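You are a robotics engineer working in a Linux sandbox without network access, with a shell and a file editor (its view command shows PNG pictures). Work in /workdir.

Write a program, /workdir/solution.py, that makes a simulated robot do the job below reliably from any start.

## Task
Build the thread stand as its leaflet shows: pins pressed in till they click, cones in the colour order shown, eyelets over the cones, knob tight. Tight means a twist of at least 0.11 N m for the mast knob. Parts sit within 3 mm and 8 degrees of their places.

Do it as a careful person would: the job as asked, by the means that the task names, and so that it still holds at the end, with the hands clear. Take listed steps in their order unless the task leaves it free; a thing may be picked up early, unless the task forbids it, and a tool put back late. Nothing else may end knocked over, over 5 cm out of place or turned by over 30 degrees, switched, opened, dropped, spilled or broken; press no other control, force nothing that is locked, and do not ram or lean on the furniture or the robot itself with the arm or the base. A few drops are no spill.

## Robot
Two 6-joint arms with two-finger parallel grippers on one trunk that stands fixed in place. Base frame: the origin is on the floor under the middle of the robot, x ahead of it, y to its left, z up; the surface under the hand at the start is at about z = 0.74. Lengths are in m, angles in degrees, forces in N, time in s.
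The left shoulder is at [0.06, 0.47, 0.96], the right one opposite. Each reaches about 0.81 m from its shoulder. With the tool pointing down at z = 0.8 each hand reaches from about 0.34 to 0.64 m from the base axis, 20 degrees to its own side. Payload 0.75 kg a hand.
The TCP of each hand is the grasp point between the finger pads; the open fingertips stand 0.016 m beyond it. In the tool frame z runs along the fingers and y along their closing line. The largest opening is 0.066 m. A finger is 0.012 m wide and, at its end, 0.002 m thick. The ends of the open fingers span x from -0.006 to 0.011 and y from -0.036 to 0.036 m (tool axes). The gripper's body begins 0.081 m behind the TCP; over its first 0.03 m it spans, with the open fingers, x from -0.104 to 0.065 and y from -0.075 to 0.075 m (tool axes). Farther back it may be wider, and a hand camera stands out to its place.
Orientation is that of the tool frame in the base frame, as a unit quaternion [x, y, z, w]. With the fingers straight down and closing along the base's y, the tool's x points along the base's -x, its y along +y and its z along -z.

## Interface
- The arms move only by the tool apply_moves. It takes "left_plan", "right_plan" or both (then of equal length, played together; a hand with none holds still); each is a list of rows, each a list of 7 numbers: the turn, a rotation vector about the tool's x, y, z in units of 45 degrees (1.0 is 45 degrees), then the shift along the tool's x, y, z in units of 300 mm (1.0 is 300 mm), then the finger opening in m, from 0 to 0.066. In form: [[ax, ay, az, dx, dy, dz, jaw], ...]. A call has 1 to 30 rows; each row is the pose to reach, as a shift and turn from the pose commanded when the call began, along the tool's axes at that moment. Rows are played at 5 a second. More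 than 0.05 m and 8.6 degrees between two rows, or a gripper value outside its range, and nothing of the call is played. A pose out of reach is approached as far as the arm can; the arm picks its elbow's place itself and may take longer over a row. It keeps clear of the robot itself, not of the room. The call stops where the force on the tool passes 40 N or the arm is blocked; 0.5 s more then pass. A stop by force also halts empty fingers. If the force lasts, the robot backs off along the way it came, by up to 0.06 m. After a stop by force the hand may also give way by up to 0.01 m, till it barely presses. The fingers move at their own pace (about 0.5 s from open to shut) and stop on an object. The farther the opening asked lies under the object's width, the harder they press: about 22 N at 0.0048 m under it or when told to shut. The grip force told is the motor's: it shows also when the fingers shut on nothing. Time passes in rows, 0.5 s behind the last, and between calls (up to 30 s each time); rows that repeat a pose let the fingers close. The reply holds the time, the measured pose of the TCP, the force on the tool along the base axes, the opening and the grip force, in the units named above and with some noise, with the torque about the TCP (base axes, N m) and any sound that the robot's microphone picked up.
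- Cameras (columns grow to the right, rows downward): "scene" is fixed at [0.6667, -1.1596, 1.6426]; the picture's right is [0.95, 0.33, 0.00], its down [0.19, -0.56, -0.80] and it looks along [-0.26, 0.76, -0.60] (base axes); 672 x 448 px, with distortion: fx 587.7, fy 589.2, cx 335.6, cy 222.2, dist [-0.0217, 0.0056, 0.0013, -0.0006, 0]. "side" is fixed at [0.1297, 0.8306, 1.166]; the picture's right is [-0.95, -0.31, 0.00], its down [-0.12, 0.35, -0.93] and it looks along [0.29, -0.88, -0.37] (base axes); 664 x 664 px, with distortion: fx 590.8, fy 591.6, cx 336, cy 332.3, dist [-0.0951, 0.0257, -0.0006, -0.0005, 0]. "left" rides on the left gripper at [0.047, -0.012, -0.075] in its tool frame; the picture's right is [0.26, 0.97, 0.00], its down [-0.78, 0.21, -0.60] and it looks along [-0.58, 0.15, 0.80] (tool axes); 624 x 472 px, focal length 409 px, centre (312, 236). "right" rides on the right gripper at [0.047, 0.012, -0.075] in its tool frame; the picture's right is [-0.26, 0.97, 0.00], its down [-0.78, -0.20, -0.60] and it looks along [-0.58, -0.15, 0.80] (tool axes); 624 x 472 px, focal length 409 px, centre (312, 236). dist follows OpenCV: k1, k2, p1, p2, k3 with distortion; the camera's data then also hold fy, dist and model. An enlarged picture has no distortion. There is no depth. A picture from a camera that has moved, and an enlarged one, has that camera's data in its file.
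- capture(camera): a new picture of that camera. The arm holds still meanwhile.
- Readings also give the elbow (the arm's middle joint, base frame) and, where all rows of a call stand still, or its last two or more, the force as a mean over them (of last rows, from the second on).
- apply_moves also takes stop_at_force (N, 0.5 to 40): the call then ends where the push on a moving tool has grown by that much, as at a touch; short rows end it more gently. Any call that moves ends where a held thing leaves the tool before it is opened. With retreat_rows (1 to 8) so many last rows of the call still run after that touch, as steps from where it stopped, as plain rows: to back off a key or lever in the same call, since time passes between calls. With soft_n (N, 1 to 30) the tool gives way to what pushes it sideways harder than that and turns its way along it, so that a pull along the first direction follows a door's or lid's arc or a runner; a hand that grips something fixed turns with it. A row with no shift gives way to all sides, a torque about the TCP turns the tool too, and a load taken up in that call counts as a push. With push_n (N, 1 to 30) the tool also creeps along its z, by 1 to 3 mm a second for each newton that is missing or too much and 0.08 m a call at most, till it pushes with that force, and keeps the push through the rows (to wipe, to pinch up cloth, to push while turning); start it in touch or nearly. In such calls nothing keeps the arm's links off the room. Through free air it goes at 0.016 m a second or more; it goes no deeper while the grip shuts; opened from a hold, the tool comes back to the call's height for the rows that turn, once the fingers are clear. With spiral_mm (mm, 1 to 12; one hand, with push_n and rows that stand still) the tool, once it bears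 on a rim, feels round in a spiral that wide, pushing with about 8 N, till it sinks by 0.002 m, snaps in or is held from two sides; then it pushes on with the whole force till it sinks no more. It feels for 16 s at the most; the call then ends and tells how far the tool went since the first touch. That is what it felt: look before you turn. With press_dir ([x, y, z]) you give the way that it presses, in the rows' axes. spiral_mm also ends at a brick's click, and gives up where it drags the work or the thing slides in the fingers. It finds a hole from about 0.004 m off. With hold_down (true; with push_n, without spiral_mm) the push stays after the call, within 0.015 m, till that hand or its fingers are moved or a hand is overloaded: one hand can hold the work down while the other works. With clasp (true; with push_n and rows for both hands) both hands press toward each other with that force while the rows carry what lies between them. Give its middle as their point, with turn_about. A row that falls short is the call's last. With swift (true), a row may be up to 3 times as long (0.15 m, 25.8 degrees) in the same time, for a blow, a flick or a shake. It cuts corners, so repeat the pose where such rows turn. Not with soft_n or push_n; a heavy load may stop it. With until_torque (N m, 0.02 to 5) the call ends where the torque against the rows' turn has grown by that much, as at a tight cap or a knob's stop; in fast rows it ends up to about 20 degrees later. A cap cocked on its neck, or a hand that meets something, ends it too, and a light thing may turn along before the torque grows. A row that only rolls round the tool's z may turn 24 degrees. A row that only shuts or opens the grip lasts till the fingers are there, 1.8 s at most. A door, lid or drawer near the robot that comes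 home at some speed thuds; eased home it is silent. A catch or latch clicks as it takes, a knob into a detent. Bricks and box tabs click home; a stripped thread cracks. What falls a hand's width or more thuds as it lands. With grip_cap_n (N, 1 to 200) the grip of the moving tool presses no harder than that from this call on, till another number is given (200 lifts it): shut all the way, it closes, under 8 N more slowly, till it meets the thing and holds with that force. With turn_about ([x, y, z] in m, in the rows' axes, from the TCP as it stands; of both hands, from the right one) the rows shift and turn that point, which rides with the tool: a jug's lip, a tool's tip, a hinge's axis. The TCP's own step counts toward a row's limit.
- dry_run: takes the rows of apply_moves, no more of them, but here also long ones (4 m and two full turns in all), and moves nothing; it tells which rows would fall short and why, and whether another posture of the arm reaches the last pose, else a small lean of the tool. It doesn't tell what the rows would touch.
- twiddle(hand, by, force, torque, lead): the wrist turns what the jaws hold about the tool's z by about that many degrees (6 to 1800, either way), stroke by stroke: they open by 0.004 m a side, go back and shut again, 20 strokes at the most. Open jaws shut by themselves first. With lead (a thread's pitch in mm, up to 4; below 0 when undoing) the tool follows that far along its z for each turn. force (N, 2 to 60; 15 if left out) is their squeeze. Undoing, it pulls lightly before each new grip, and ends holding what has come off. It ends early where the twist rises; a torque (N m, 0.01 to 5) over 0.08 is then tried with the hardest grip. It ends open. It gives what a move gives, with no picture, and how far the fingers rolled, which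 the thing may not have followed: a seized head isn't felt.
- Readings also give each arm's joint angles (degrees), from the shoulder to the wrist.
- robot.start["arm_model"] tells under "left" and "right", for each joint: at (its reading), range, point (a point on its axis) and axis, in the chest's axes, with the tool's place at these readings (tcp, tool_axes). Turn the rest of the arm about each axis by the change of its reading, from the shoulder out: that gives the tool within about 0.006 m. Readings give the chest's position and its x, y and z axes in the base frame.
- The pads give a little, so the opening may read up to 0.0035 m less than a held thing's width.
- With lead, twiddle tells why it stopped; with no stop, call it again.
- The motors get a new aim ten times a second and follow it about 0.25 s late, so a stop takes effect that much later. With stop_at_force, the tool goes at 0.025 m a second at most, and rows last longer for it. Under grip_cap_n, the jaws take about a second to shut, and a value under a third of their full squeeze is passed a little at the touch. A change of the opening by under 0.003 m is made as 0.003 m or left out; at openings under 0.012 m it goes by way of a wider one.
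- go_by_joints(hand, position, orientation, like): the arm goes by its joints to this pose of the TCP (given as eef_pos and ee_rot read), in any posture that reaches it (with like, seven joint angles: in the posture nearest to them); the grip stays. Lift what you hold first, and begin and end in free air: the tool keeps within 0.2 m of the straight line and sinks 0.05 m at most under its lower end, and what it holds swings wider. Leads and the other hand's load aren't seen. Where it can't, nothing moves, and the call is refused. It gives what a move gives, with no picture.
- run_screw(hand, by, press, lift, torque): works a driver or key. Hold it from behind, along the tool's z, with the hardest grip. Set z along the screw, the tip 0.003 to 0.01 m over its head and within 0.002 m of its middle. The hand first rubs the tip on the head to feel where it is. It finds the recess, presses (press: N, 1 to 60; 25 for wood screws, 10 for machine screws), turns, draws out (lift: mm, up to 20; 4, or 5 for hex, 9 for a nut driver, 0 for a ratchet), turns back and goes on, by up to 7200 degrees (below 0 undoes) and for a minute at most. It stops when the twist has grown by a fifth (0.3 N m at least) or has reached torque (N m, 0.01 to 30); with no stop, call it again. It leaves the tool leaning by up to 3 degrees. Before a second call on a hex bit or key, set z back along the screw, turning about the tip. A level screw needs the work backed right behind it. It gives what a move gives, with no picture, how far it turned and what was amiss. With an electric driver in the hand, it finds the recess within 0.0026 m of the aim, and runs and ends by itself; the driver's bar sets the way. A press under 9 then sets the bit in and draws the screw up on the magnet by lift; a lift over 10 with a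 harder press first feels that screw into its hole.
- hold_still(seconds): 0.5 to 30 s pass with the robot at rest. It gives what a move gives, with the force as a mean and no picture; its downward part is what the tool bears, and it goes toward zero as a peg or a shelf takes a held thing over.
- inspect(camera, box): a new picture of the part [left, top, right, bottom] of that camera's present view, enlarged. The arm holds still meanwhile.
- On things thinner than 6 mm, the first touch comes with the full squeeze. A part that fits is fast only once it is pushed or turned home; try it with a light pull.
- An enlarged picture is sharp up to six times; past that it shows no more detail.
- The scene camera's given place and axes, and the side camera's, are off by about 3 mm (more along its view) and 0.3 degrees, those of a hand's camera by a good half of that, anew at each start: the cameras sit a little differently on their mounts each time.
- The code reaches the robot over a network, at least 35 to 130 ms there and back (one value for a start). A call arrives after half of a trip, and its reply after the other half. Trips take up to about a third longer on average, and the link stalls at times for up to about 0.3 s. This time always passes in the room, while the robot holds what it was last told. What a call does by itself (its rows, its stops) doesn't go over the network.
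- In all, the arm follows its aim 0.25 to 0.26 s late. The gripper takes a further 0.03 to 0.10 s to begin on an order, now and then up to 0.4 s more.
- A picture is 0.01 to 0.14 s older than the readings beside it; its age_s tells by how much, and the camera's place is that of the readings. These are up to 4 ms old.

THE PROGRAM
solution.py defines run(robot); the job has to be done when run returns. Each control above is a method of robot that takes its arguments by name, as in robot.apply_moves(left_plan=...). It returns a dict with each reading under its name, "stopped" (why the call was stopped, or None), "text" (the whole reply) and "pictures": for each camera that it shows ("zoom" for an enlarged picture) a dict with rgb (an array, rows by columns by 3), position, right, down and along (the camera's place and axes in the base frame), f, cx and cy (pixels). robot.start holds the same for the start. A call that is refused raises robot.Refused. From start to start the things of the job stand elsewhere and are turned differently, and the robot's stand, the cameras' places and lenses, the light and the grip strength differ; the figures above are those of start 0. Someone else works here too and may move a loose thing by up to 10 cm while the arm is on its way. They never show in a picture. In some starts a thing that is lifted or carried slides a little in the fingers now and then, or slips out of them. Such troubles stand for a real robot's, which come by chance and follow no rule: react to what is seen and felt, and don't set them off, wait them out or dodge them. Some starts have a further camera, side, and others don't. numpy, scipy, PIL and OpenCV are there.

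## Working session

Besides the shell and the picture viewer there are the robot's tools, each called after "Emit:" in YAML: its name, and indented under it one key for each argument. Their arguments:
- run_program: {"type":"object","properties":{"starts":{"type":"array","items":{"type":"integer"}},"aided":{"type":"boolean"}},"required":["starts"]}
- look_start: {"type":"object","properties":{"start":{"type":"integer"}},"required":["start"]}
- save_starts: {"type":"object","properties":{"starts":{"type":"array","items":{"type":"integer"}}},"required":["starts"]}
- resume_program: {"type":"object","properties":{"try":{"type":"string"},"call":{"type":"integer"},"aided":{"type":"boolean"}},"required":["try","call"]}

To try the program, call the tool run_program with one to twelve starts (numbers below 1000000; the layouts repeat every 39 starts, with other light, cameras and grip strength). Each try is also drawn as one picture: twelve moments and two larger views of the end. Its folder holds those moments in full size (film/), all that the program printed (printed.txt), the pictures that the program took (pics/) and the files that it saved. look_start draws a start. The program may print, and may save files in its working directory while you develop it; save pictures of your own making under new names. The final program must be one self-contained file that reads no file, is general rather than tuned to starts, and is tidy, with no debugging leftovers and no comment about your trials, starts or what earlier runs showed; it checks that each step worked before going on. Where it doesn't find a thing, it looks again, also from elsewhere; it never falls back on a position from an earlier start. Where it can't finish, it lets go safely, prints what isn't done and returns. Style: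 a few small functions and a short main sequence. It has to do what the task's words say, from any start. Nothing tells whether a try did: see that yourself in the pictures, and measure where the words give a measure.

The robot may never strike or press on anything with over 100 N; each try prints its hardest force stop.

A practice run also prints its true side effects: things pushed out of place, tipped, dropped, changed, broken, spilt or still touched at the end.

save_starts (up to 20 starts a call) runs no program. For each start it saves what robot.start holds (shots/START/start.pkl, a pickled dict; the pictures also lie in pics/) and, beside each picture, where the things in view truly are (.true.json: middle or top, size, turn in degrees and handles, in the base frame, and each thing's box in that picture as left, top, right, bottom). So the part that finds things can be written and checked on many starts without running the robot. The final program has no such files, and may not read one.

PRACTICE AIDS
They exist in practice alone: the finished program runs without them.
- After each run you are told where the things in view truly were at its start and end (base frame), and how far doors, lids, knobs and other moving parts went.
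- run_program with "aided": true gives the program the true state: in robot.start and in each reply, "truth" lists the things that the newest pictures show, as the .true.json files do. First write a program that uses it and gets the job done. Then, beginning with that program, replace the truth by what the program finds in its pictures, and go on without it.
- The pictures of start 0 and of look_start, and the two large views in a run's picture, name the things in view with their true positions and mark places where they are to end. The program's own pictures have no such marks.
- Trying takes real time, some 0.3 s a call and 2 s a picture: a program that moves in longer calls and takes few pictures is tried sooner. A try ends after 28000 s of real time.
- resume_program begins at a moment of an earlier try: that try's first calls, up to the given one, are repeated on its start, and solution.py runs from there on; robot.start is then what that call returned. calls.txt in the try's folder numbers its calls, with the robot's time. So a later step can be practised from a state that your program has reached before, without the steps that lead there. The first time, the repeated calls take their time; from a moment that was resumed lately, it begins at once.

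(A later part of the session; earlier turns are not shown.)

```bash
cd /workdir; ls; wc -l src/*.py; cat src/h_handle.py
```

```text
build.py
exp
pics
runs
shots
solution.py
src
src_bak1
src_bak2
src_bak3
src_bak4
start0
tools
view
  164 src/a_geometry.py
  149 src/b_shapes.py
  314 src/c_vision.py
  168 src/d_arm.py
   61 src/dev.py
   99 src/e_plan.py
  177 src/f_cell.py
  167 src/g_grasp.py
  360 src/h_handle.py
  156 src/i_job.py
 1815 total


# ---------------------------------------------------------------- handling

IN_HAND, ON_TABLE = np.array([2, .3, 2, .7, 3, .7]), np.array([3, 3, .2, .1, .1, 2])
DRAGGED = np.array([1, 1, 0, 0, 0, .4])
WOBBLE = {MAST: np.array([(0, 0, 0, .2, .2, 1), (3, 3, .3, 1, 1, 2)]),
          BAR: np.array([(.2, .2, .1, .3, .3, 1.5), (.3, .3, .2, .5, .5, 4)])}


def moves(thing):
    """A small and a big move that a thing may have made unseen, in mm and degrees."""
    if thing.parent in thing.cell.arms:
        return IN_HAND, np.array([7, .5, 7, 1, 10, 1])
    if thing.shape in (BASE, RACK):
        return .5 * DRAGGED, 8 * DRAGGED
    if thing.placed and thing.shape in WOBBLE:
        return WOBBLE[thing.shape]
    return .4 * ON_TABLE, np.array([3, 3, 5, 2, 2, 6]) if thing.seat and thing.seat.depth else 3 * ON_TABLE


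def locate(views, *things):
    """Fits things to pictures, allowing for a small move or for a big one; tells whether they showed."""
    belief, outcomes, pairs = things[0].belief, [], list(product(views, things))
    x, cov, counts = belief.x, belief.cov, np.array([view.count(thing) + 1e-9 for view, thing in pairs])
    convincing = .5 + 25 / counts.sum() if things[0].placed or things[0].shape in (BASE, RACK) else 0
    for big, order in product((0, 1), (1, -1)):
        belief.x, belief.cov = x.copy(), cov.copy()
        for size, part in [(big, 1), (0, .3)]:
            for thing in things:
                thing.loosen(part * moves(thing)[size])
            shares = [measure(view, thing, .4) for view, thing in pairs[::order]]
        share = np.average(shares[::order], weights=np.sqrt(counts))
        outcomes.append(((share - .12) * (share > convincing) if big else share, belief.x, belief.cov))
        LOCATE(things[0], shares[::order], share, counts)  # dev
        if share > .7:
            break
    merit, belief.x, belief.cov = max(outcomes, key=lambda outcome: outcome[0])
    return merit > .2


def gone(views, *things):
    """Locates things; tells whether they are missing from pictures that should show them well."""
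    return not locate(views, *things) and sum(view.count(thing) for view, thing in product(views, things)) > 200


def look(arms, thing, point, half):
    """Measures a thing and all that lies round a point, in whole and in enlarged pictures."""
    LOOK(arms, thing, point, half)  # dev
    cell, views = thing.cell, [arm.snap() for arm in arms[::-1]]
    views += [view.enlarged(point, half) for view in views]
    near = [other for other in cell.parts if other.parent not in cell.arms and other.distance(point) < half + .06]
    supports = [[block] for block in (cell.base, cell.rack) if block in near]
    if thing.parent in cell.arms and thing.seat.parent is cell.mast:
        supports.append([cell.mast] + [cell.bar] * cell.bar.placed)
    for support in supports:
        if gone(views, *support):
            raise Trouble(f'the {support[0].name} has moved')
    for other in near:
        if other not in sum(supports, [thing]):
            other.loosen(moves(other)[0] * (other.placed and other.shape in WOBBLE))
            for view in views:
                measure(view, other, .4)
    if not locate(views, thing):
        raise Trouble(f'the {thing.name} is not where it was thought to be')


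def watch(arm, thing, point, across):
    """Brings a free arm to where its camera sees a point across the line of sight that an arm's camera has now."""
    cell, other, count, arm.jaw = arm.cell, arm.other, 1200, OPEN
    turn, tilt, distance, right, down = cell.random.uniform((-1, -.2, .15, -.14, -.4), (1, 1.1, .36, .14, .15), (count, 5)).T
    tools = pointing(0 * Z, heading(point - arm.shoulder) + turn, tilt)
    cameras, rays = tools @ arm.mount(), unit(np.c_[right, down, np.ones(count)])
    tools = shift(point - carry(cameras, (rays * distance[:, None])[:, None])[:, 0]) @ tools
    q = solve(arm.root(), tools)
    eyes = (tools @ arm.mount())[:, :3, 3]
    fine = reachable(q) & (unit(eyes - point)[:, 2] > (.35 if thing.shape is BAR else -1))
    fine[fine] = clearance(arm, q[fine]) > .04
    eyes, hand = eyes[fine], body(other, other.joints(), other.gap, loaded=False)
    marks = point + np.concatenate([around(5) * .008 + Z * z for z in (.001, .012, .024)])
    crossed = unit(point - (across.pose() @ across.mount())[:3, 3])
    merits = [in_sight(cell, eye, marks, hand, [thing]).mean() ** 3 * (.15 + norm(np.cross(crossed, unit(point - eye))) ** 2)
              * (1 - .5 * unit(point - eye)[2] ** 2) / (.2 + norm(point - eye)) for eye in eyes]
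    for k in np.argsort(merits)[:-4:-1]:
        with suppress(Trouble):
            go(arm, tools[fine][k])
            WATCH(arm, merits[k], eyes[k] - point)  # dev
            return True
    return False


def lower(arm, tool, slack):
    """Lowers the tool step by step till it's near a pose; gives how far above that it stops."""
    stalls, height = 0, (arm.pose() - tool)[2, 3]
    while stalls < 3 and height > slack:
        arm.slide(shift(max(height - .012, 0) * Z) @ tool, .1, push=-2.5 * stalls * Z, free=False)
        before, height = height, (arm.pose() - tool)[2, 3]
        stalls = stalls + 1 if height > before - 2 * MM else 0
        SHOW(arm, f'lower {height / MM:.1f}', tool)  # dev
    return height


def ease_out(arm, tool):
    """Draws a thing up step by step, with a wriggle where it sticks; tells whether the tool gets to a pose."""
    stalls, depth = 0, (tool - arm.pose())[2, 3]
    while stalls < 4 and depth > 4 * MM:
        offsets = np.r_[stalls * MM * around(8), [0 * Z]] - max(depth - (.003 if stalls else .01), 0) * Z
        arm.follow((solve(arm.root(), shift(offsets) @ tool), .04 if stalls else .1), push=2 * stalls * Z, free=False)
        before, depth = depth, (tool - arm.pose())[2, 3]
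        stalls = stalls + 1 if depth > before - 2 * MM else 0
        SHOW(arm, f'ease {depth / MM:.1f}', tool)  # dev
    return depth <= 4 * MM


def draw_out(arm, thing, hold):
    """Lifts a gripped thing free; puts it back if the rack or the base that it stood in comes along."""
    start, support, stood, free = arm.pose(), thing.parent, thing.local(), shift(lift(thing) * Z) @ arm.pose()
    wedges = thing.shape in RODS and thing.seat and thing.seat.depth
    thing.suppose(start @ inv(hold), IN_HAND, arm)
    arm.took_at, arm.mishaps = start, 0
    lifted = ease_out(arm, free) if wedges else arm.slide(free, .35, free=False)
    if not lifted or wedges and (view := arm.snap()).count(support) > 60 and not locate([view], support):
        if lower(arm, start, 2 * MM) < 4 * MM:
            thing.suppose(support.pose() @ stood if support else start @ inv(hold), 1, support)
        raise Trouble(f'the {thing.name} does not come free')
    thing.seat = None


def pick(arm, thing, grip):
    ways = HANDLING[thing.shape]
    hold = ways.turns[rate(arm, thing, thing.pose(), lift(thing), ways.grips[[grip]]).argmin()] @ ways.grips[grip]
    arm.jaw = opening(thing, .016)
    go(arm, thing.pose() @ hold @ shift(-.05 * Z))
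    thing.loosen(ON_TABLE * (thing.pose()[2, 3] < TABLE + .003))
    look([arm], thing, (thing.pose() @ hold)[:3, 3], .03 + ways.width / 2)
    tool = thing.pose() @ hold
    arm.settle(shift(.012 * Z) @ tool, (1.5 * MM, 5 * MM), legs=[(arm.line(shift(.017 * Z) @ tool), .5)])
    if lower(arm, shift(-.5 * MM * Z) @ tool, 1.5 * MM) > 4.5 * MM:
        raise Trouble(f'the fingers do not get round the {thing.name}')
    SEE(thing.cell, 'before grip', tool[:3, 3])  # dev
    shut = arm.grip(0, grip_cap_n=ways.force)
    SHOW(arm, 'gripped')  # dev
    if not (shut and .7 * ways.width - MM < arm.gap < 1.1 * ways.width + 2 * MM):
        raise Trouble(f'the {thing.name} was missed')
    draw_out(arm, thing, ways.grips[grip])


def sight(arms, thing, seat, height):
    """Measures a held thing against its seat, from a second side if its own hand can't see it there; gives its offset."""
    point, half = seat.pose(height)[:3, 3], .018 + HANDLING[thing.shape].width / 2
    look(arms, thing, point, half)
    if seat.lean and arms[1:] and watch(arms[1], thing, point, arms[1]):
        WHERE(thing, seat)  # dev
        view = arms[1].snap()
        for view, part in product([view, view.enlarged(point, half)], [seat.parent, thing]):
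            measure(view, part, .4)
    WHERE(thing, seat)  # dev
    return (thing.pose() - seat.pose())[:3, 3]


def enter(arms, thing, seat, tool):
    """Sets a held thing just over its seat and lowers it, and again, a little aside, where it rests on a rim."""
    arm, height, foot, way = arms[0], max(seat.depth, seat.drop), thing.local()[:3, 3], seat.way
    for attempt in range(12):
        sight(arms, thing, seat, height + .006)
        hover, nudge = tool(height + .015, way[0][1]), shift(arm.cell.random.normal(0, .15 * MM * attempt, 3) * (X + Y))
        if (np.abs(hover - arm.pose())[:3] > [.45, .45, .45, .04]).any():
            raise Trouble(f'the {thing.name} has turned in the fingers')
        if (np.abs(hover - arm.pose())[:3] > [.08, .08, .08, .012]).any():
            arm.settle(hover, (4 * MM, 6 * MM), foot)
            continue
        path = [nudge @ tool(height + rise * MM, lean, offset) for rise, lean, offset in way]
        arm.settle(path[0], (seat.play, 3.5 * MM), foot)
        if path[1:]:
            arm.follow((np.concatenate([arm.line(end, start) for start, end in pairwise(path)]), .06), free=False)
        SEE(thing.cell, 'over mouth', seat.pose(height)[:3, 3])  # dev
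        if lower(arm, nudge @ tool(max(height - 8 * MM, seat.drop)), 2 * MM) < 6 * MM and not seat.depth:
            return
        offset = sight(arms, thing, seat, height)
        centred = norm(offset[:2]) < seat.play + 1.2 * MM + .2 * np.clip(seat.depth - offset[2], 0, .012)
        if seat.depth and centred and offset[2] < max(height - 3.5 * MM, seat.drop + 3 * MM):
            height, way = seat.drop + lower(arm, tool(seat.drop), 2 * MM), STRAIGHT
            if height < max(seat.drop + 4 * MM, seat.depth - .022):
                return
            if height > seat.depth - 3.5 * MM:
                height, way = seat.depth, seat.way
        arm.slide(tool(height + .012, way[0][1]), .3)
    raise Trouble(f'the {thing.name} does not go in')


def press(arm, thing, tool):
    """Presses down harder and harder until the thing clicks, and once more. One that fell may be upside down."""
    for force in range(8, 40, 4):
        clicked = arm.clicked
        if not arm.slide(shift(min((arm.pose() - tool)[2, 3], 0) * Z) @ tool, .08, push=-force * Z, free=False) or clicked:
            break
        SHOW(arm, f'press {force}', tool)  # dev
    arm.slide(shift(2 * MM * Z) @ arm.pose(), .08, free=False)
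    if not arm.clicked:
        if thing.ends_unknown:
            thing.origin = thing.origin @ thing.shape.end_for_end
        raise Trouble(f'the {thing.name} did not click')


def put(arm, thing, seat):
    def tool(height, lean=0, offset=0):
        return seat.approach(arm, height, lean, offset) @ turn @ inv(thing.local())

    ways = HANDLING[thing.shape]
    turn = ways.turns[rate_seat(arm, thing, seat, inv(thing.local())[None]).argmin()]
    go(arm, tool(seat.depth + .015, seat.lean))
    arms = [arm, arm.other] if seat.depth and watch(arm.other, thing, seat.pose(seat.depth)[:3, 3], arm) else [arm]
    thing.seat, arm.clicked = seat, False
    enter(arms, thing, seat, tool)
    if seat.clicks:
        press(arm, thing, tool(0))
    SEE(thing.cell, 'lowered', seat.pose()[:3, 3])  # dev
    thing.suppose(seat.pose(), (1, 1, 1.5, .5, .5, 1) if seat.depth else ON_TABLE, seat.parent)
    arm.grip(max(opening(thing, .006), arm.gap + .006))
    arm.slide(arm.pose() @ shift(-.05 * Z), .5)
    look(arms, thing, thing.point(np.minimum(1.4 * thing.shape.middle, 70) * Z), .018 + ways.width / 2)
    WHERE(thing, seat)  # dev


def take_stock(arm, variety=0):
    """Looks over an arm's half of the table, and follows the base and the rack if they have moved; gives the pictures."""
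    views = look_round(arm, variety)
    for block in (arm.cell.base, arm.cell.rack):
        if gone(sorted(views, key=lambda view: -view.count(block))[:4], block):
            seek_block(block, views, block.pose(), .15)
    return views


def close_ups(thing, pose, views):
    """Enlarged pictures of where a lost thing may be, from the places that showed it best."""
    thing.suppose(pose, 0)
    best, enlarged = sorted(views, key=lambda view: -view.count(thing))[:4], []
    for view in sorted(best, key=lambda view: view.arm.side):
        with suppress(Trouble):
            park(view.arm.other)
            go(view.arm, view.arm.pose(reading=view.q))
            enlarged.append(view.arm.snap().enlarged(thing.point(thing.shape.middle), .6 * thing.shape.span + .015))
    park_both(view.arm)
    thing.suppose(shift(-Z), 0)
    return enlarged


def candidates(thing, views, middle, reach):
    """Poses, likeliest first, of a thing that may have fallen: upright or tipped, on the table, the base or the rack."""
    cell, shape, found = thing.cell, thing.shape, []
    for tilt, ground in product(HANDLING[shape].tilts, (TABLETOP, BASE, RACK)):
        scored = zip(*sightings(cell, views, shape, middle, reach, tilt, ground))
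        found += [(score, pose) for score, pose in scored if cell.room(carry(pose, shape.middle[None] * MM), thing) > 0][:3]
    poses = [pose for _, pose in sorted(found, key=lambda sighting: -sighting[0])]
    if shape is PIN:
        return [pose @ shape.end_for_end if pose[0, 2] > 0 else pose for pose in poses]
    return poses + [pose @ shape.end_for_end for pose in poses if shape is MAST]


def spot(thing, views, middle, reach):
    """Finds a thing that lies flat or askew near a point; takes a closer look where the pictures leave a doubt."""
    def confirmed(views, poses):
        return any(identify(thing, views, poses, (slack, slack, *sigmas, 8), .55) for sigmas in [(.3, .2, .2), (6, 8, 8)])

    shape, poses = thing.shape, candidates(thing, views, middle, reach)
    slack = 4 + 70 * shape.span * (not shape.round)
    if shape not in RODS and confirmed(views, poses):
        return True
    for _ in range(2):
        offsets = [norm(carry(pose - poses[0], shape.middle[None] * MM)) for pose in poses]
        near, poses = ([pose for pose, offset in zip(poses, offsets) if (offset < .045) == side] for side in (True, False))
        if near and (enlarged := close_ups(thing, near[0], views)) and confirmed(enlarged, near):
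            return True
    return False


def raise_onto_ground(thing):
    """Lifts the pose of a thing that seems sunk into what it lies on."""
    for _ in range(8):
        points = carry(thing.pose(), thing.shape.edges[::5, 0])
        if min(thing.cell.base.distance(points).min(), thing.cell.rack.distance(points).min(), points[:, 2].min() - TABLE) < 0:
            thing.origin = shift(.5 * MM * Z) @ thing.origin


def find_again(thing, seat):
    """Looks from above for a thing that is not where it was thought to be: at its seat, then ever farther off."""
    cell, last, views = thing.cell, thing.point(), []
    thing.suppose(shift(-Z), 0)
    for variety, reach in [(0, .2), (1, .4), (1, .9)]:
        for arm in sorted(cell.arms, key=lambda arm: norm(arm.shoulder - last)):
            views += take_stock(arm, variety)
            mated = [seat.pose(height) for height in np.arange(0, seat.depth, .012)]
            thing.seat = seat if adopt(thing, views, mated, (1, 1, 4, 2, 2, 1), .45, seat.parent) else None
            if thing.seat:
                return
            if spot(thing, views, last, reach):
                thing.ends_unknown |= thing.shape is PIN and thing.pose()[2, 2] < .7
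                return raise_onto_ground(thing)
    raise Trouble(f'the {thing.name} is lost')


def get_clear(arm, thing):
    """Takes a hand straight out of a seat with what it holds, or back from what it has lost, and then up."""
    with suppress(Trouble):
        if arm.held and thing.seat and ease_out(arm, shift(lift(thing) * Z) @ arm.pose()):
            thing.seat = None
    if not arm.held:
        arm.grip(max(opening(thing, .016), arm.gap))
        arm.slide(arm.pose() @ shift(-.03 * Z), .5)
    for height in (.1, .05):
        with suppress(Trouble):
            return go(arm, shift(height * Z) @ arm.pose())


def put_back(arm, thing):
    """Sets a thing that sits badly in the fingers down where it was taken."""
    with suppress(Trouble):
        go(arm, shift(.1 * Z) @ arm.took_at)
        lower(arm, arm.took_at, 2 * MM)
        thing.suppose(thing.pose(), 0)
    thing.seat = None
    get_clear(arm, thing)


def recover(arm, thing, seat):
    """Gets clear after a mishap, and finds out where things are now."""
    get_clear(arm, thing)
    arm.mishaps += 1
    if arm.held and (arm.mishaps > 1 and thing.shape not in RODS or not toward([thing], seat)):
        put_back(arm, thing)
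    if arm.held:
        thing.loosen(moves(thing)[1])
        take_stock(arm.other)
    else:
        park_both(arm)
        find_again(thing, thing.seat or seat)


def install(things, goal):
    """Brings one of these like things to a seat, by way of a relay if need be, and tries again after a mishap."""
    things = [thing for thing in things if not thing.placed]
    for _ in range(10):
        _, thing, arm, grip, seat = plan(things, goal)
        PLAN(_, thing, arm, grip, seat, goal)  # dev
        try:
            if thing.parent is not arm:
                pick(arm, thing, grip)
            put(arm, thing, seat)
            park_both(arm.other)
        except Trouble as trouble:
            print(f'Trying again: {trouble}.')
            MISHAP(arm, thing)  # dev
            recover(arm, thing, seat)
        if thing.seat is goal and (thing.pose() - goal.pose())[2, 3] < 3 * MM and (arm.clicked or not goal.clicks):
            if goal.depth:
                thing.placed = True
                thing.suppose(goal.pose(), (goal.play / MM / 4, goal.play / MM / 4, .1, .3, .3, 1), goal.parent)
            return
        things = [thing] if thing in things else things
    raise Trouble(f'the {things[0].name} is not in its place')
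```

```bash
cd /workdir; cat src/g_grasp.py; cat src/i_job.py
```

```text
# ------------------------------------------------------------------ grasps

def grips(at, tilts, anchor=FINGERTIP, azimuth=0, cost=0):
    """Tool poses in a part's frame that bring a point of the fingers to a point given in mm, and their costs."""
    return [(pointing(np.array(at) * MM, azimuth * DEG, tilt * DEG) @ shift(4 * MM * X * (tilt < 0) - anchor),
             cost + 3 * (tilt < 0)) for tilt in tilts]


def handling(width, force, likeness, tilts, *choices):
    """A part's width in mm, its squeeze in N, the turn that leaves it the same, the tilts at which it rests, its grips."""
    poses, costs = map(np.array, zip(*sum(choices, [])))
    turns = spin(2, np.arange(0, 360, likeness) * DEG)
    return SimpleNamespace(width=width * MM, force=force, turns=turns, tilts=tilts, grips=poses, costs=costs)


LOW_TILTS, LIFT = (12, 24, 33, 41, 48, -32), .045
HANDLING = {
    PIN: handling(8, 200, 12, [90, 73, 0], grips((0, 0, 52), (28, 37, 46, 55), FINGER_PAD), grips((0, 0, 64), (62, 70), cost=.5),
                  *(grips((0, 0, z), (62, -40, -55), cost=5) for z in (35, 80)), grips((0, 0, 92), [-75], cost=6),
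                  *(grips((0, 0, z), (90, -110, -125, -140), cost=6) for z in (15, 52, 88))),
    PAD: handling(58, 5, 8, [0], grips((0, 0, 4.4), LOW_TILTS), grips((0, 0, 4.4), [54], cost=2)),
    HOLDER: handling(39, 15, 8, [0, 97.6, 180], grips((0, 0, 22), LOW_TILTS, FINGER_PAD),
                     grips((0, 0, 24), (52, 58), cost=.5), grips((0, 0, 20), (70, 85, -110, -128), FINGER_PAD, cost=3)),
    BOBBIN: handling(21, 12, 4, [0, 90], grips((0, 0, 4.4), (*LOW_TILTS, 37)), grips((0, 0, 4.4), (55, 90), cost=3)),
    MAST: handling(12, 200, 90, [90], grips((0, 0, 140), (28, 37, 46, 55), FINGER_PAD),
                   grips((0, 0, 110), (62, 70), cost=.5), grips((0, 0, 110), (50, -50, -65), cost=4),
                   *(grips((0, 0, z), (90, 115, -65, -115), cost=7) for z in (45, 170))),
    BAR: handling(18, 200, 360, [0], *(grips((0, y, 4.6), tilts, azimuth=azimuth, cost=(y / 45) ** 2 + extra)
                                       for y in (0, -24, 24, -66, 66, -95, 95) for azimuth in (90, -90)
                                       for tilts, extra in [(LOW_TILTS, 0), ([54], 1)])),
    KNOB: handling(24, 15, 4, [0, 90], grips((0, 0, 6.5), LOW_TILTS), grips((0, 0, 8), (55, 90), cost=3)),
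    **dict.fromkeys(CONES.values(), handling(45, 15, 12, [0, 94.5], grips((0, 0, 86), (*LOW_TILTS, 56), FINGER_PAD),
                                             grips((0, 0, 62), (50, 65, 85, -110), FINGER_PAD, cost=3)))}


# Ways into a seat's mouth, as steps of height in mm, lean in degrees and offset in mm.
STRAIGHT = [(3, 0, 0)]
DRAWN_IN = [(3, 0, 1.5), (-2, 0, 1.5), (-4, 0, -4)]
CORNER_FIRST = [(3, 12, 5), (-4, 12, 5), (-5, 12, -5), (-7, 0, -3)]


class Seat:
    """A place for a part on a parent thing. In mm: where, over what depth they mate and how far above it's let go."""

    def __init__(self, parent, at, depth=0, drop=0, play=3, way=STRAIGHT, turned=np.eye(4), clicks=False):
        self.parent, self.local = parent, shift(np.array(at) * MM) @ turned
        self.depth, self.drop, self.play, self.clicks = depth * MM, drop * MM, play * MM, clicks
        self.way, self.lean = way, way[0][1]

    def pose(self, height=0.):
        return shift(height * Z) @ self.parent.pose() @ self.local

    def approach(self, arm, height, lean=0, offset=0):
        """A pose over the seat, set off away from the arm, or along the diagonal on which a square part leans."""
        pose = self.pose(height)
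        way = unit(X + Y * np.sign(arm.shoulder) if self.lean else (pose[:3, 3] - arm.shoulder) * (X + Y))
        return pose @ twist(np.r_[offset * MM * way, lean * DEG * np.cross(way, Z)])


Way = namedtuple('Way', 'cost thing arm grip seat')


def opening(thing, spare):
    return min(HANDLING[thing.shape].width + spare, OPEN)


def lift(thing):
    """How far a thing has to be lifted to come free."""
    return max(LIFT, (thing.seat.pose(thing.seat.depth + .015) - thing.pose())[2, 3] if thing.seat else 0)


def rate(arm, thing, pose, rise, holds=None, spare=.016, skip=()):
    """What it costs to hold a thing at a pose, by grip and turn; infinite where the arm can't come, lift and leave."""
    ways = HANDLING[thing.shape]
    holds = ways.grips if holds is None else holds
    tools = pose @ ways.turns @ holds[:, None]
    stops = np.stack([shift(k * rise * Z) @ tools for k in (0, .5, 1)] + [tools @ shift(-k * Z) for k in (.025, .05)], 2)
    q = solve(arm.root(), stops)
    margins = np.minimum(q - LOWEST, HIGHEST - q).min(2)
    costs = np.exp(-np.maximum(margins, 0) / (8 * DEG)) @ [1, 1, 2, 1, 1, 1] + .25 * q[:, :, 0, 3] ** 2 + .3 * tools[..., 2, 2]
    fine = (margins > 1.5 * DEG).all(-1) & (np.ptp(q, axis=2).max(-1) < 45 * DEG) & (tools[..., 2, 2] < -.2)
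    if fine.any():
        gap, radii = gaps(arm, q[fine], opening(thing, spare), skip, loaded=False)
        costs[fine] += .03 * (np.maximum(1 - gap / np.minimum(3 * radii, .018), 0) ** 2).sum((1, 2))
        fine[fine] = (gap > np.minimum(.3 * radii - .5 * MM, 3 * MM)).all((1, 2))
    return np.where(fine, costs + .3, np.inf)


def rate_seat(arm, thing, seat, holds=None):
    costs = rate(arm, thing, seat.pose(seat.drop), seat.depth - seat.drop + .015, holds, .006, [thing])
    if seat.lean:
        costs += rate(arm, thing, seat.approach(arm, seat.depth, seat.lean), .015, holds, 0, [thing]) / 3
    return costs


def free_spots(thing, rest, count):
    """Some seats on the table before the base, with room round a thing that rests there."""
    cell = thing.cell
    seats = [Seat(cell.rest, (x, y, 0), drop=7 * (thing.shape in RODS), turned=rest)
             for x in (-100, -140, -180) for y in range(-200, 201, 40)]
    outlines = carry(np.array([seat.pose() for seat in seats]), thing.shape.edges[::7, 0])
    on_table = carry(inv(cell.rest.pose()), outlines)[..., 0].min(1) > TABLE_EDGE
    room = np.minimum(cell.vacant(outlines, thing).min(1), .04) * on_table
    merit = room - .05 * np.abs(outlines[..., 1].mean(1)) + cell.random.uniform(0, .004, len(seats))
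    return [seats[k] for k in np.argsort(-merit)[:count] if room[k] > .015]


def relays(thing):
    """Places where a thing may be left for the other hand or for another grip."""
    cell, shape, tipped = thing.cell, thing.shape, thing.pose()[2, 2] < .7
    holes = [Seat(cell.base, at - 13 * Z, 13, 2, 1.5, DRAWN_IN) for at in HOLES if shape is PIN]
    holes = [seat for seat in holes if min(norm(pin.point() - seat.pose()[:3, 3]) for pin in cell.pins) > .02]
    rests = [spin(2, turn * DEG) @ shape.resting(tilt) for tilt in HANDLING[shape].tilts[:(shape is not PIN) + int(tipped)]
             for turn in range(0, 360, 360 if shape.round and not tilt else 45)]
    return holes + [seat for rest in rests for seat in free_spots(thing, rest, 10 if len(rests) == 1 else 3)]


def options(thing, seat, onward=0):
    """Ways to bring a thing to a seat."""
    for arm in thing.cell.arms:
        if thing.parent is arm:
            yield Way(rate_seat(arm, thing, seat, inv(thing.local())[None]).min() + onward, thing, arm, None, seat)
        elif not (arm.held or arm.other.held):
            costs = rate_seat(arm, thing, seat).min(1) + onward
            if np.isfinite(costs).any():
                ways = HANDLING[thing.shape]
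                cannot_lay_down = thing.ends_unknown & (ways.grips[:, 2, 2] < -.55)
                costs += rate(arm, thing, thing.pose(), lift(thing)).min(1) + ways.costs + 8 * cannot_lay_down
            yield Way(costs.min(), thing, arm, costs.argmin(), seat)


def cheapest(ways):
    return min((way for way in ways if np.isfinite(way.cost)), key=lambda way: way.cost, default=None)


def aside(thing):
    """The easiest way to bring a thing to a relay, if there is one."""
    return cheapest(way for seat in relays(thing) for way in options(thing, seat))


def toward(things, goal):
    """The best way to bring one of these things to the goal, or to a relay on the way there, if there is one."""
    ways, cell = [way for thing in things for way in options(thing, goal)], goal.parent.cell
    if all(way.cost > 4 for way in ways):
        last = [rate_seat(arm, things[0], goal).min(1) for arm in cell.arms]
        thing = min(things, key=lambda thing: norm(thing.point() - cell.base.point((-100, 0, 0))))
        for seat in relays(thing) if np.isfinite(last).any() else []:
            onward = min((rate_seat(arm, thing, seat).min(1) + cost).min() for arm, cost in zip(cell.arms, last))
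            ways += options(thing, seat, min(onward, 50) + 3)
    return cheapest(ways)


def plan(things, goal):
    """The next move toward a goal: that of one of these things, or of a neighbour that stands in their way."""
    if way := toward(things, goal):
        return way
    cell, ends = goal.parent.cell, [things[0].point(), goal.pose()[:3, 3]]
    others = [other for other in cell.loose if not other.placed and other not in things]
    for other in sorted(others, key=lambda other: other.distance(ends).min())[:5]:
        cell.things.remove(other)
        without = toward(things, goal)
        cell.things.append(other)
        if without and (way := aside(other)):
            return way
    raise Trouble(f'no way to bring the {things[0].name} to its place')


# -------------------------------------------------------------------- knob

KNOB_HOLDS = np.array([pose for pose, _ in grips((4, 0, 8), (41, 48, 54))])
BAR_LEVEL, KNOB_LEVEL, THREAD = 200, 212, 6


def sweep(knob):
    """The arm, and its tool poses round the knob's axis, that give the longest clockwise stroke."""
    turns, sweeps = HANDLING[KNOB].turns, []
    for arm in knob.cell.arms:
        for hold, costs in zip(KNOB_HOLDS, rate(arm, knob, shift(knob.point()), .01, KNOB_HOLDS, skip=[knob])):
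            for first in range(len(turns)):
                order = first - np.arange(len(turns))
                sweeps.append((arm, turns[order[:np.isfinite(costs[order]).argmin()][1:-2]] @ hold))
    return max(sweeps, key=lambda way: len(way[1]))


def swing_to(arm, knob, tools, first, half=.04):
    """Swings the open fingers round the knob to one of the tool poses, and measures the knob there."""
    now = norm(tools[:, :3, :3] - arm.pose()[:3, :3], axis=(1, 2)).argmin()
    way = np.linspace(now, first - 1, abs(now - first + 1) + 1).round().astype(int)
    q = solve(arm.root(), shift(knob.point()) @ tools)
    arm.follow((q[way], .9), (q[[first]], .1))
    knob.loosen((.2, .2, .4, .2, .2, 0))
    look([arm], knob, knob.point(), half)


def wind(arm, knob, tools, squeeze, **limit):
    """Takes the knob at the first tool pose, turns it through the others and lets go; tells whether it resisted."""
    start = shift(knob.point()) @ tools[0]
    if norm((start - arm.pose())[:3, 3]) > 2 * MM:
        arm.settle(start, (1.2 * MM, 2 * MM))
    arm.grip(0, grip_cap_n=squeeze)
    SHOW(arm, 'wind from', start)  # dev
    if arm.gap < .7 * HANDLING[KNOB].width:
        raise Trouble('the knob was missed')
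    axis = knob.point() + ((arm.pose() - start)[2, 3] - 1.5 * MM) * Z
    turned = arm.follow((solve(arm.root(), shift(axis) @ tools), .6 if limit else 1), free=False, **limit)
    SHOW(arm, f'wound {limit} h {(knob.local()[2, 3] / MM - KNOB_LEVEL):.1f} skew {skew(knob.cell) / DEG:.1f}', shift(axis) @ tools[-1])  # dev
    arm.grip(opening(knob, .016))
    return not turned


def skew(cell):
    return heading((inv(cell.base.pose()) @ cell.bar.pose())[:3, 0])


def screw_down(arm, knob, tools):
    """Runs the knob down with a light grip, then turns it with a hard one until it has resisted twice."""
    strokes, turns, stops = 90 / (len(tools) - 2), min(knob.local()[2, 3] / MM - KNOB_LEVEL, THREAD), 0
    for _ in range(int((turns - .6) * strokes)):
        swing_to(arm, knob, tools, 1)
        wind(arm, knob, tools[1:], 12)
    for _ in range(int(THREAD * strokes)):
        swing_to(arm, knob, tools, 1)
        resisted = wind(arm, knob, tools[1:9] if stops else tools[1:], 200, until_torque=.19 if stops else .1)
        stops = (stops + 1) * resisted
        if stops > 1 and knob.local()[2, 3] < (KNOB_LEVEL + 3) * MM:
            return
    raise Trouble('the knob does not get tight')


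def turn_home(arm, knob, tools):
    """Screws the knob tight, then eases the bar, which it drags along, back over the cones."""
    if len(tools) < 7:
        raise Trouble('no room to turn the knob')
    arm.jaw = opening(knob, .016)
    go(arm, shift(knob.point()) @ tools[0] @ shift(-.05 * Z))
    look([arm], knob, knob.point(), .04)
    arm.slide(shift(knob.point()) @ tools[0], .3)
    screw_down(arm, knob, tools)
    for _ in range(3):
        swing_to(arm, knob, tools, 4, .12)
        if abs(error := skew(knob.cell)) < 1.5 * DEG:
            break
        wind(arm, knob, spin(2, np.linspace(0, -.7 * error, 4)) @ tools[4], 5, until_torque=.05)
    print('SKEW', error / DEG, 'h', knob.local()[2, 3] / MM - KNOB_LEVEL)  # dev
    arm.slide(arm.pose() @ shift(-.05 * Z), .5)


def tighten(knob):
    """Turns the knob home; after a mishap finds it, sets it on the mast again if it fell, and tries anew."""
    seat = knob.seat
    for _ in range(3):
        arm, tools = sweep(knob)
        try:
            return turn_home(arm, knob, tools)
        except Trouble as trouble:
            print(f'Trying again: {trouble}.')
            MISHAP(arm, knob)  # dev
            knob.placed = False
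            recover(arm, knob, seat)
        if knob.seat is not seat:
            install([knob], seat)
        knob.placed = True
    raise Trouble('the knob does not get tight')


# --------------------------------------------------------------------- job

def read_colours(cell, views):
    """Sorts the cones from left to right, as in the leaflet's drawing of the stand from above."""
    rings = (np.outer(-74 - 34.5 * np.arange(4), Y)[:, None] + 38 * Z + 7 * np.roll(around(16), 1, 1)) * MM
    if np.isnan(inks := tones_on(views, cell.leaflet, rings)).any():
        raise Trouble('the colour order cannot be read')
    cell.cones = max(permutations(cell.cones), key=lambda cones: (inks * [cone.shape.paint for cone in cones]).sum())
    print('Colour order:', ', '.join(cone.name for cone in cell.cones))


def steps(cell):
    """The leaflet's steps: the things to choose from, and the seat. What they would wall in is moved out first."""
    base, mast, order = cell.base, cell.mast, (1, 2, 0, 3)
    for thing in (cell.bobbin, cell.knob):
        if (np.abs(thing.point() - base.point((80, 0, 0)))[:2] < (.12, .22)).all() and (way := aside(thing)):
            yield [thing], way.seat
    for y in ROW:
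        yield cell.pins, Seat(base, (0, y, 3.6), 18.4, 7, 1.5, DRAWN_IN, clicks=True)
    pins = sorted(cell.pins, key=lambda pin: -pin.point()[1])
    for k in order:
        yield cell.pads, Seat(pins[k], (0, 0, 18.4), 85, 45, 1)
    for k in order:
        yield cell.holders, Seat(pins[k], (0, 0, 26.4), 77, 30, 1)
    yield [cell.bobbin], Seat(base, PEG, 18, 10, .5)
    yield [mast], Seat(base, SOCKET - 18 * Z, 18, 1, 1.5, CORNER_FIRST)
    for k in order:
        yield [cell.cones[k]], Seat(pins[k], (0, 0, 26.4), 77, 3, 2)
    yield [cell.bar], Seat(mast, (0, 0, BAR_LEVEL), 24, 2, .5)
    yield [cell.knob], Seat(mast, (0, 0, KNOB_LEVEL + THREAD), THREAD, 1, .7)


def stand_clear(cell):
    """Sets down what a hand still holds and takes both hands away."""
    for arm in cell.arms:
        with suppress(Trouble, cell.robot.Refused):
            if arm.held and (way := aside(arm.held)):
                put(arm, way.thing, way.seat)
        with suppress(Trouble, cell.robot.Refused):
            arm.grip(max(arm.jaw, arm.gap + .01))
            park(arm)


def run(robot):
    cell = Cell(robot)
    try:
        read_colours(cell, survey(cell))
        for things, seat in steps(cell):
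            install(things, seat)
        tighten(cell.knob)
        print('The thread stand is built.')
    except Exception as trouble:
        CRASH(trouble)  # dev
        left = [thing.name for thing in cell.loose if not thing.placed]
        print(f'Stopped: {trouble}. Not done:', ', '.join(left + ['tightening the knob']))
    stand_clear(cell)
```

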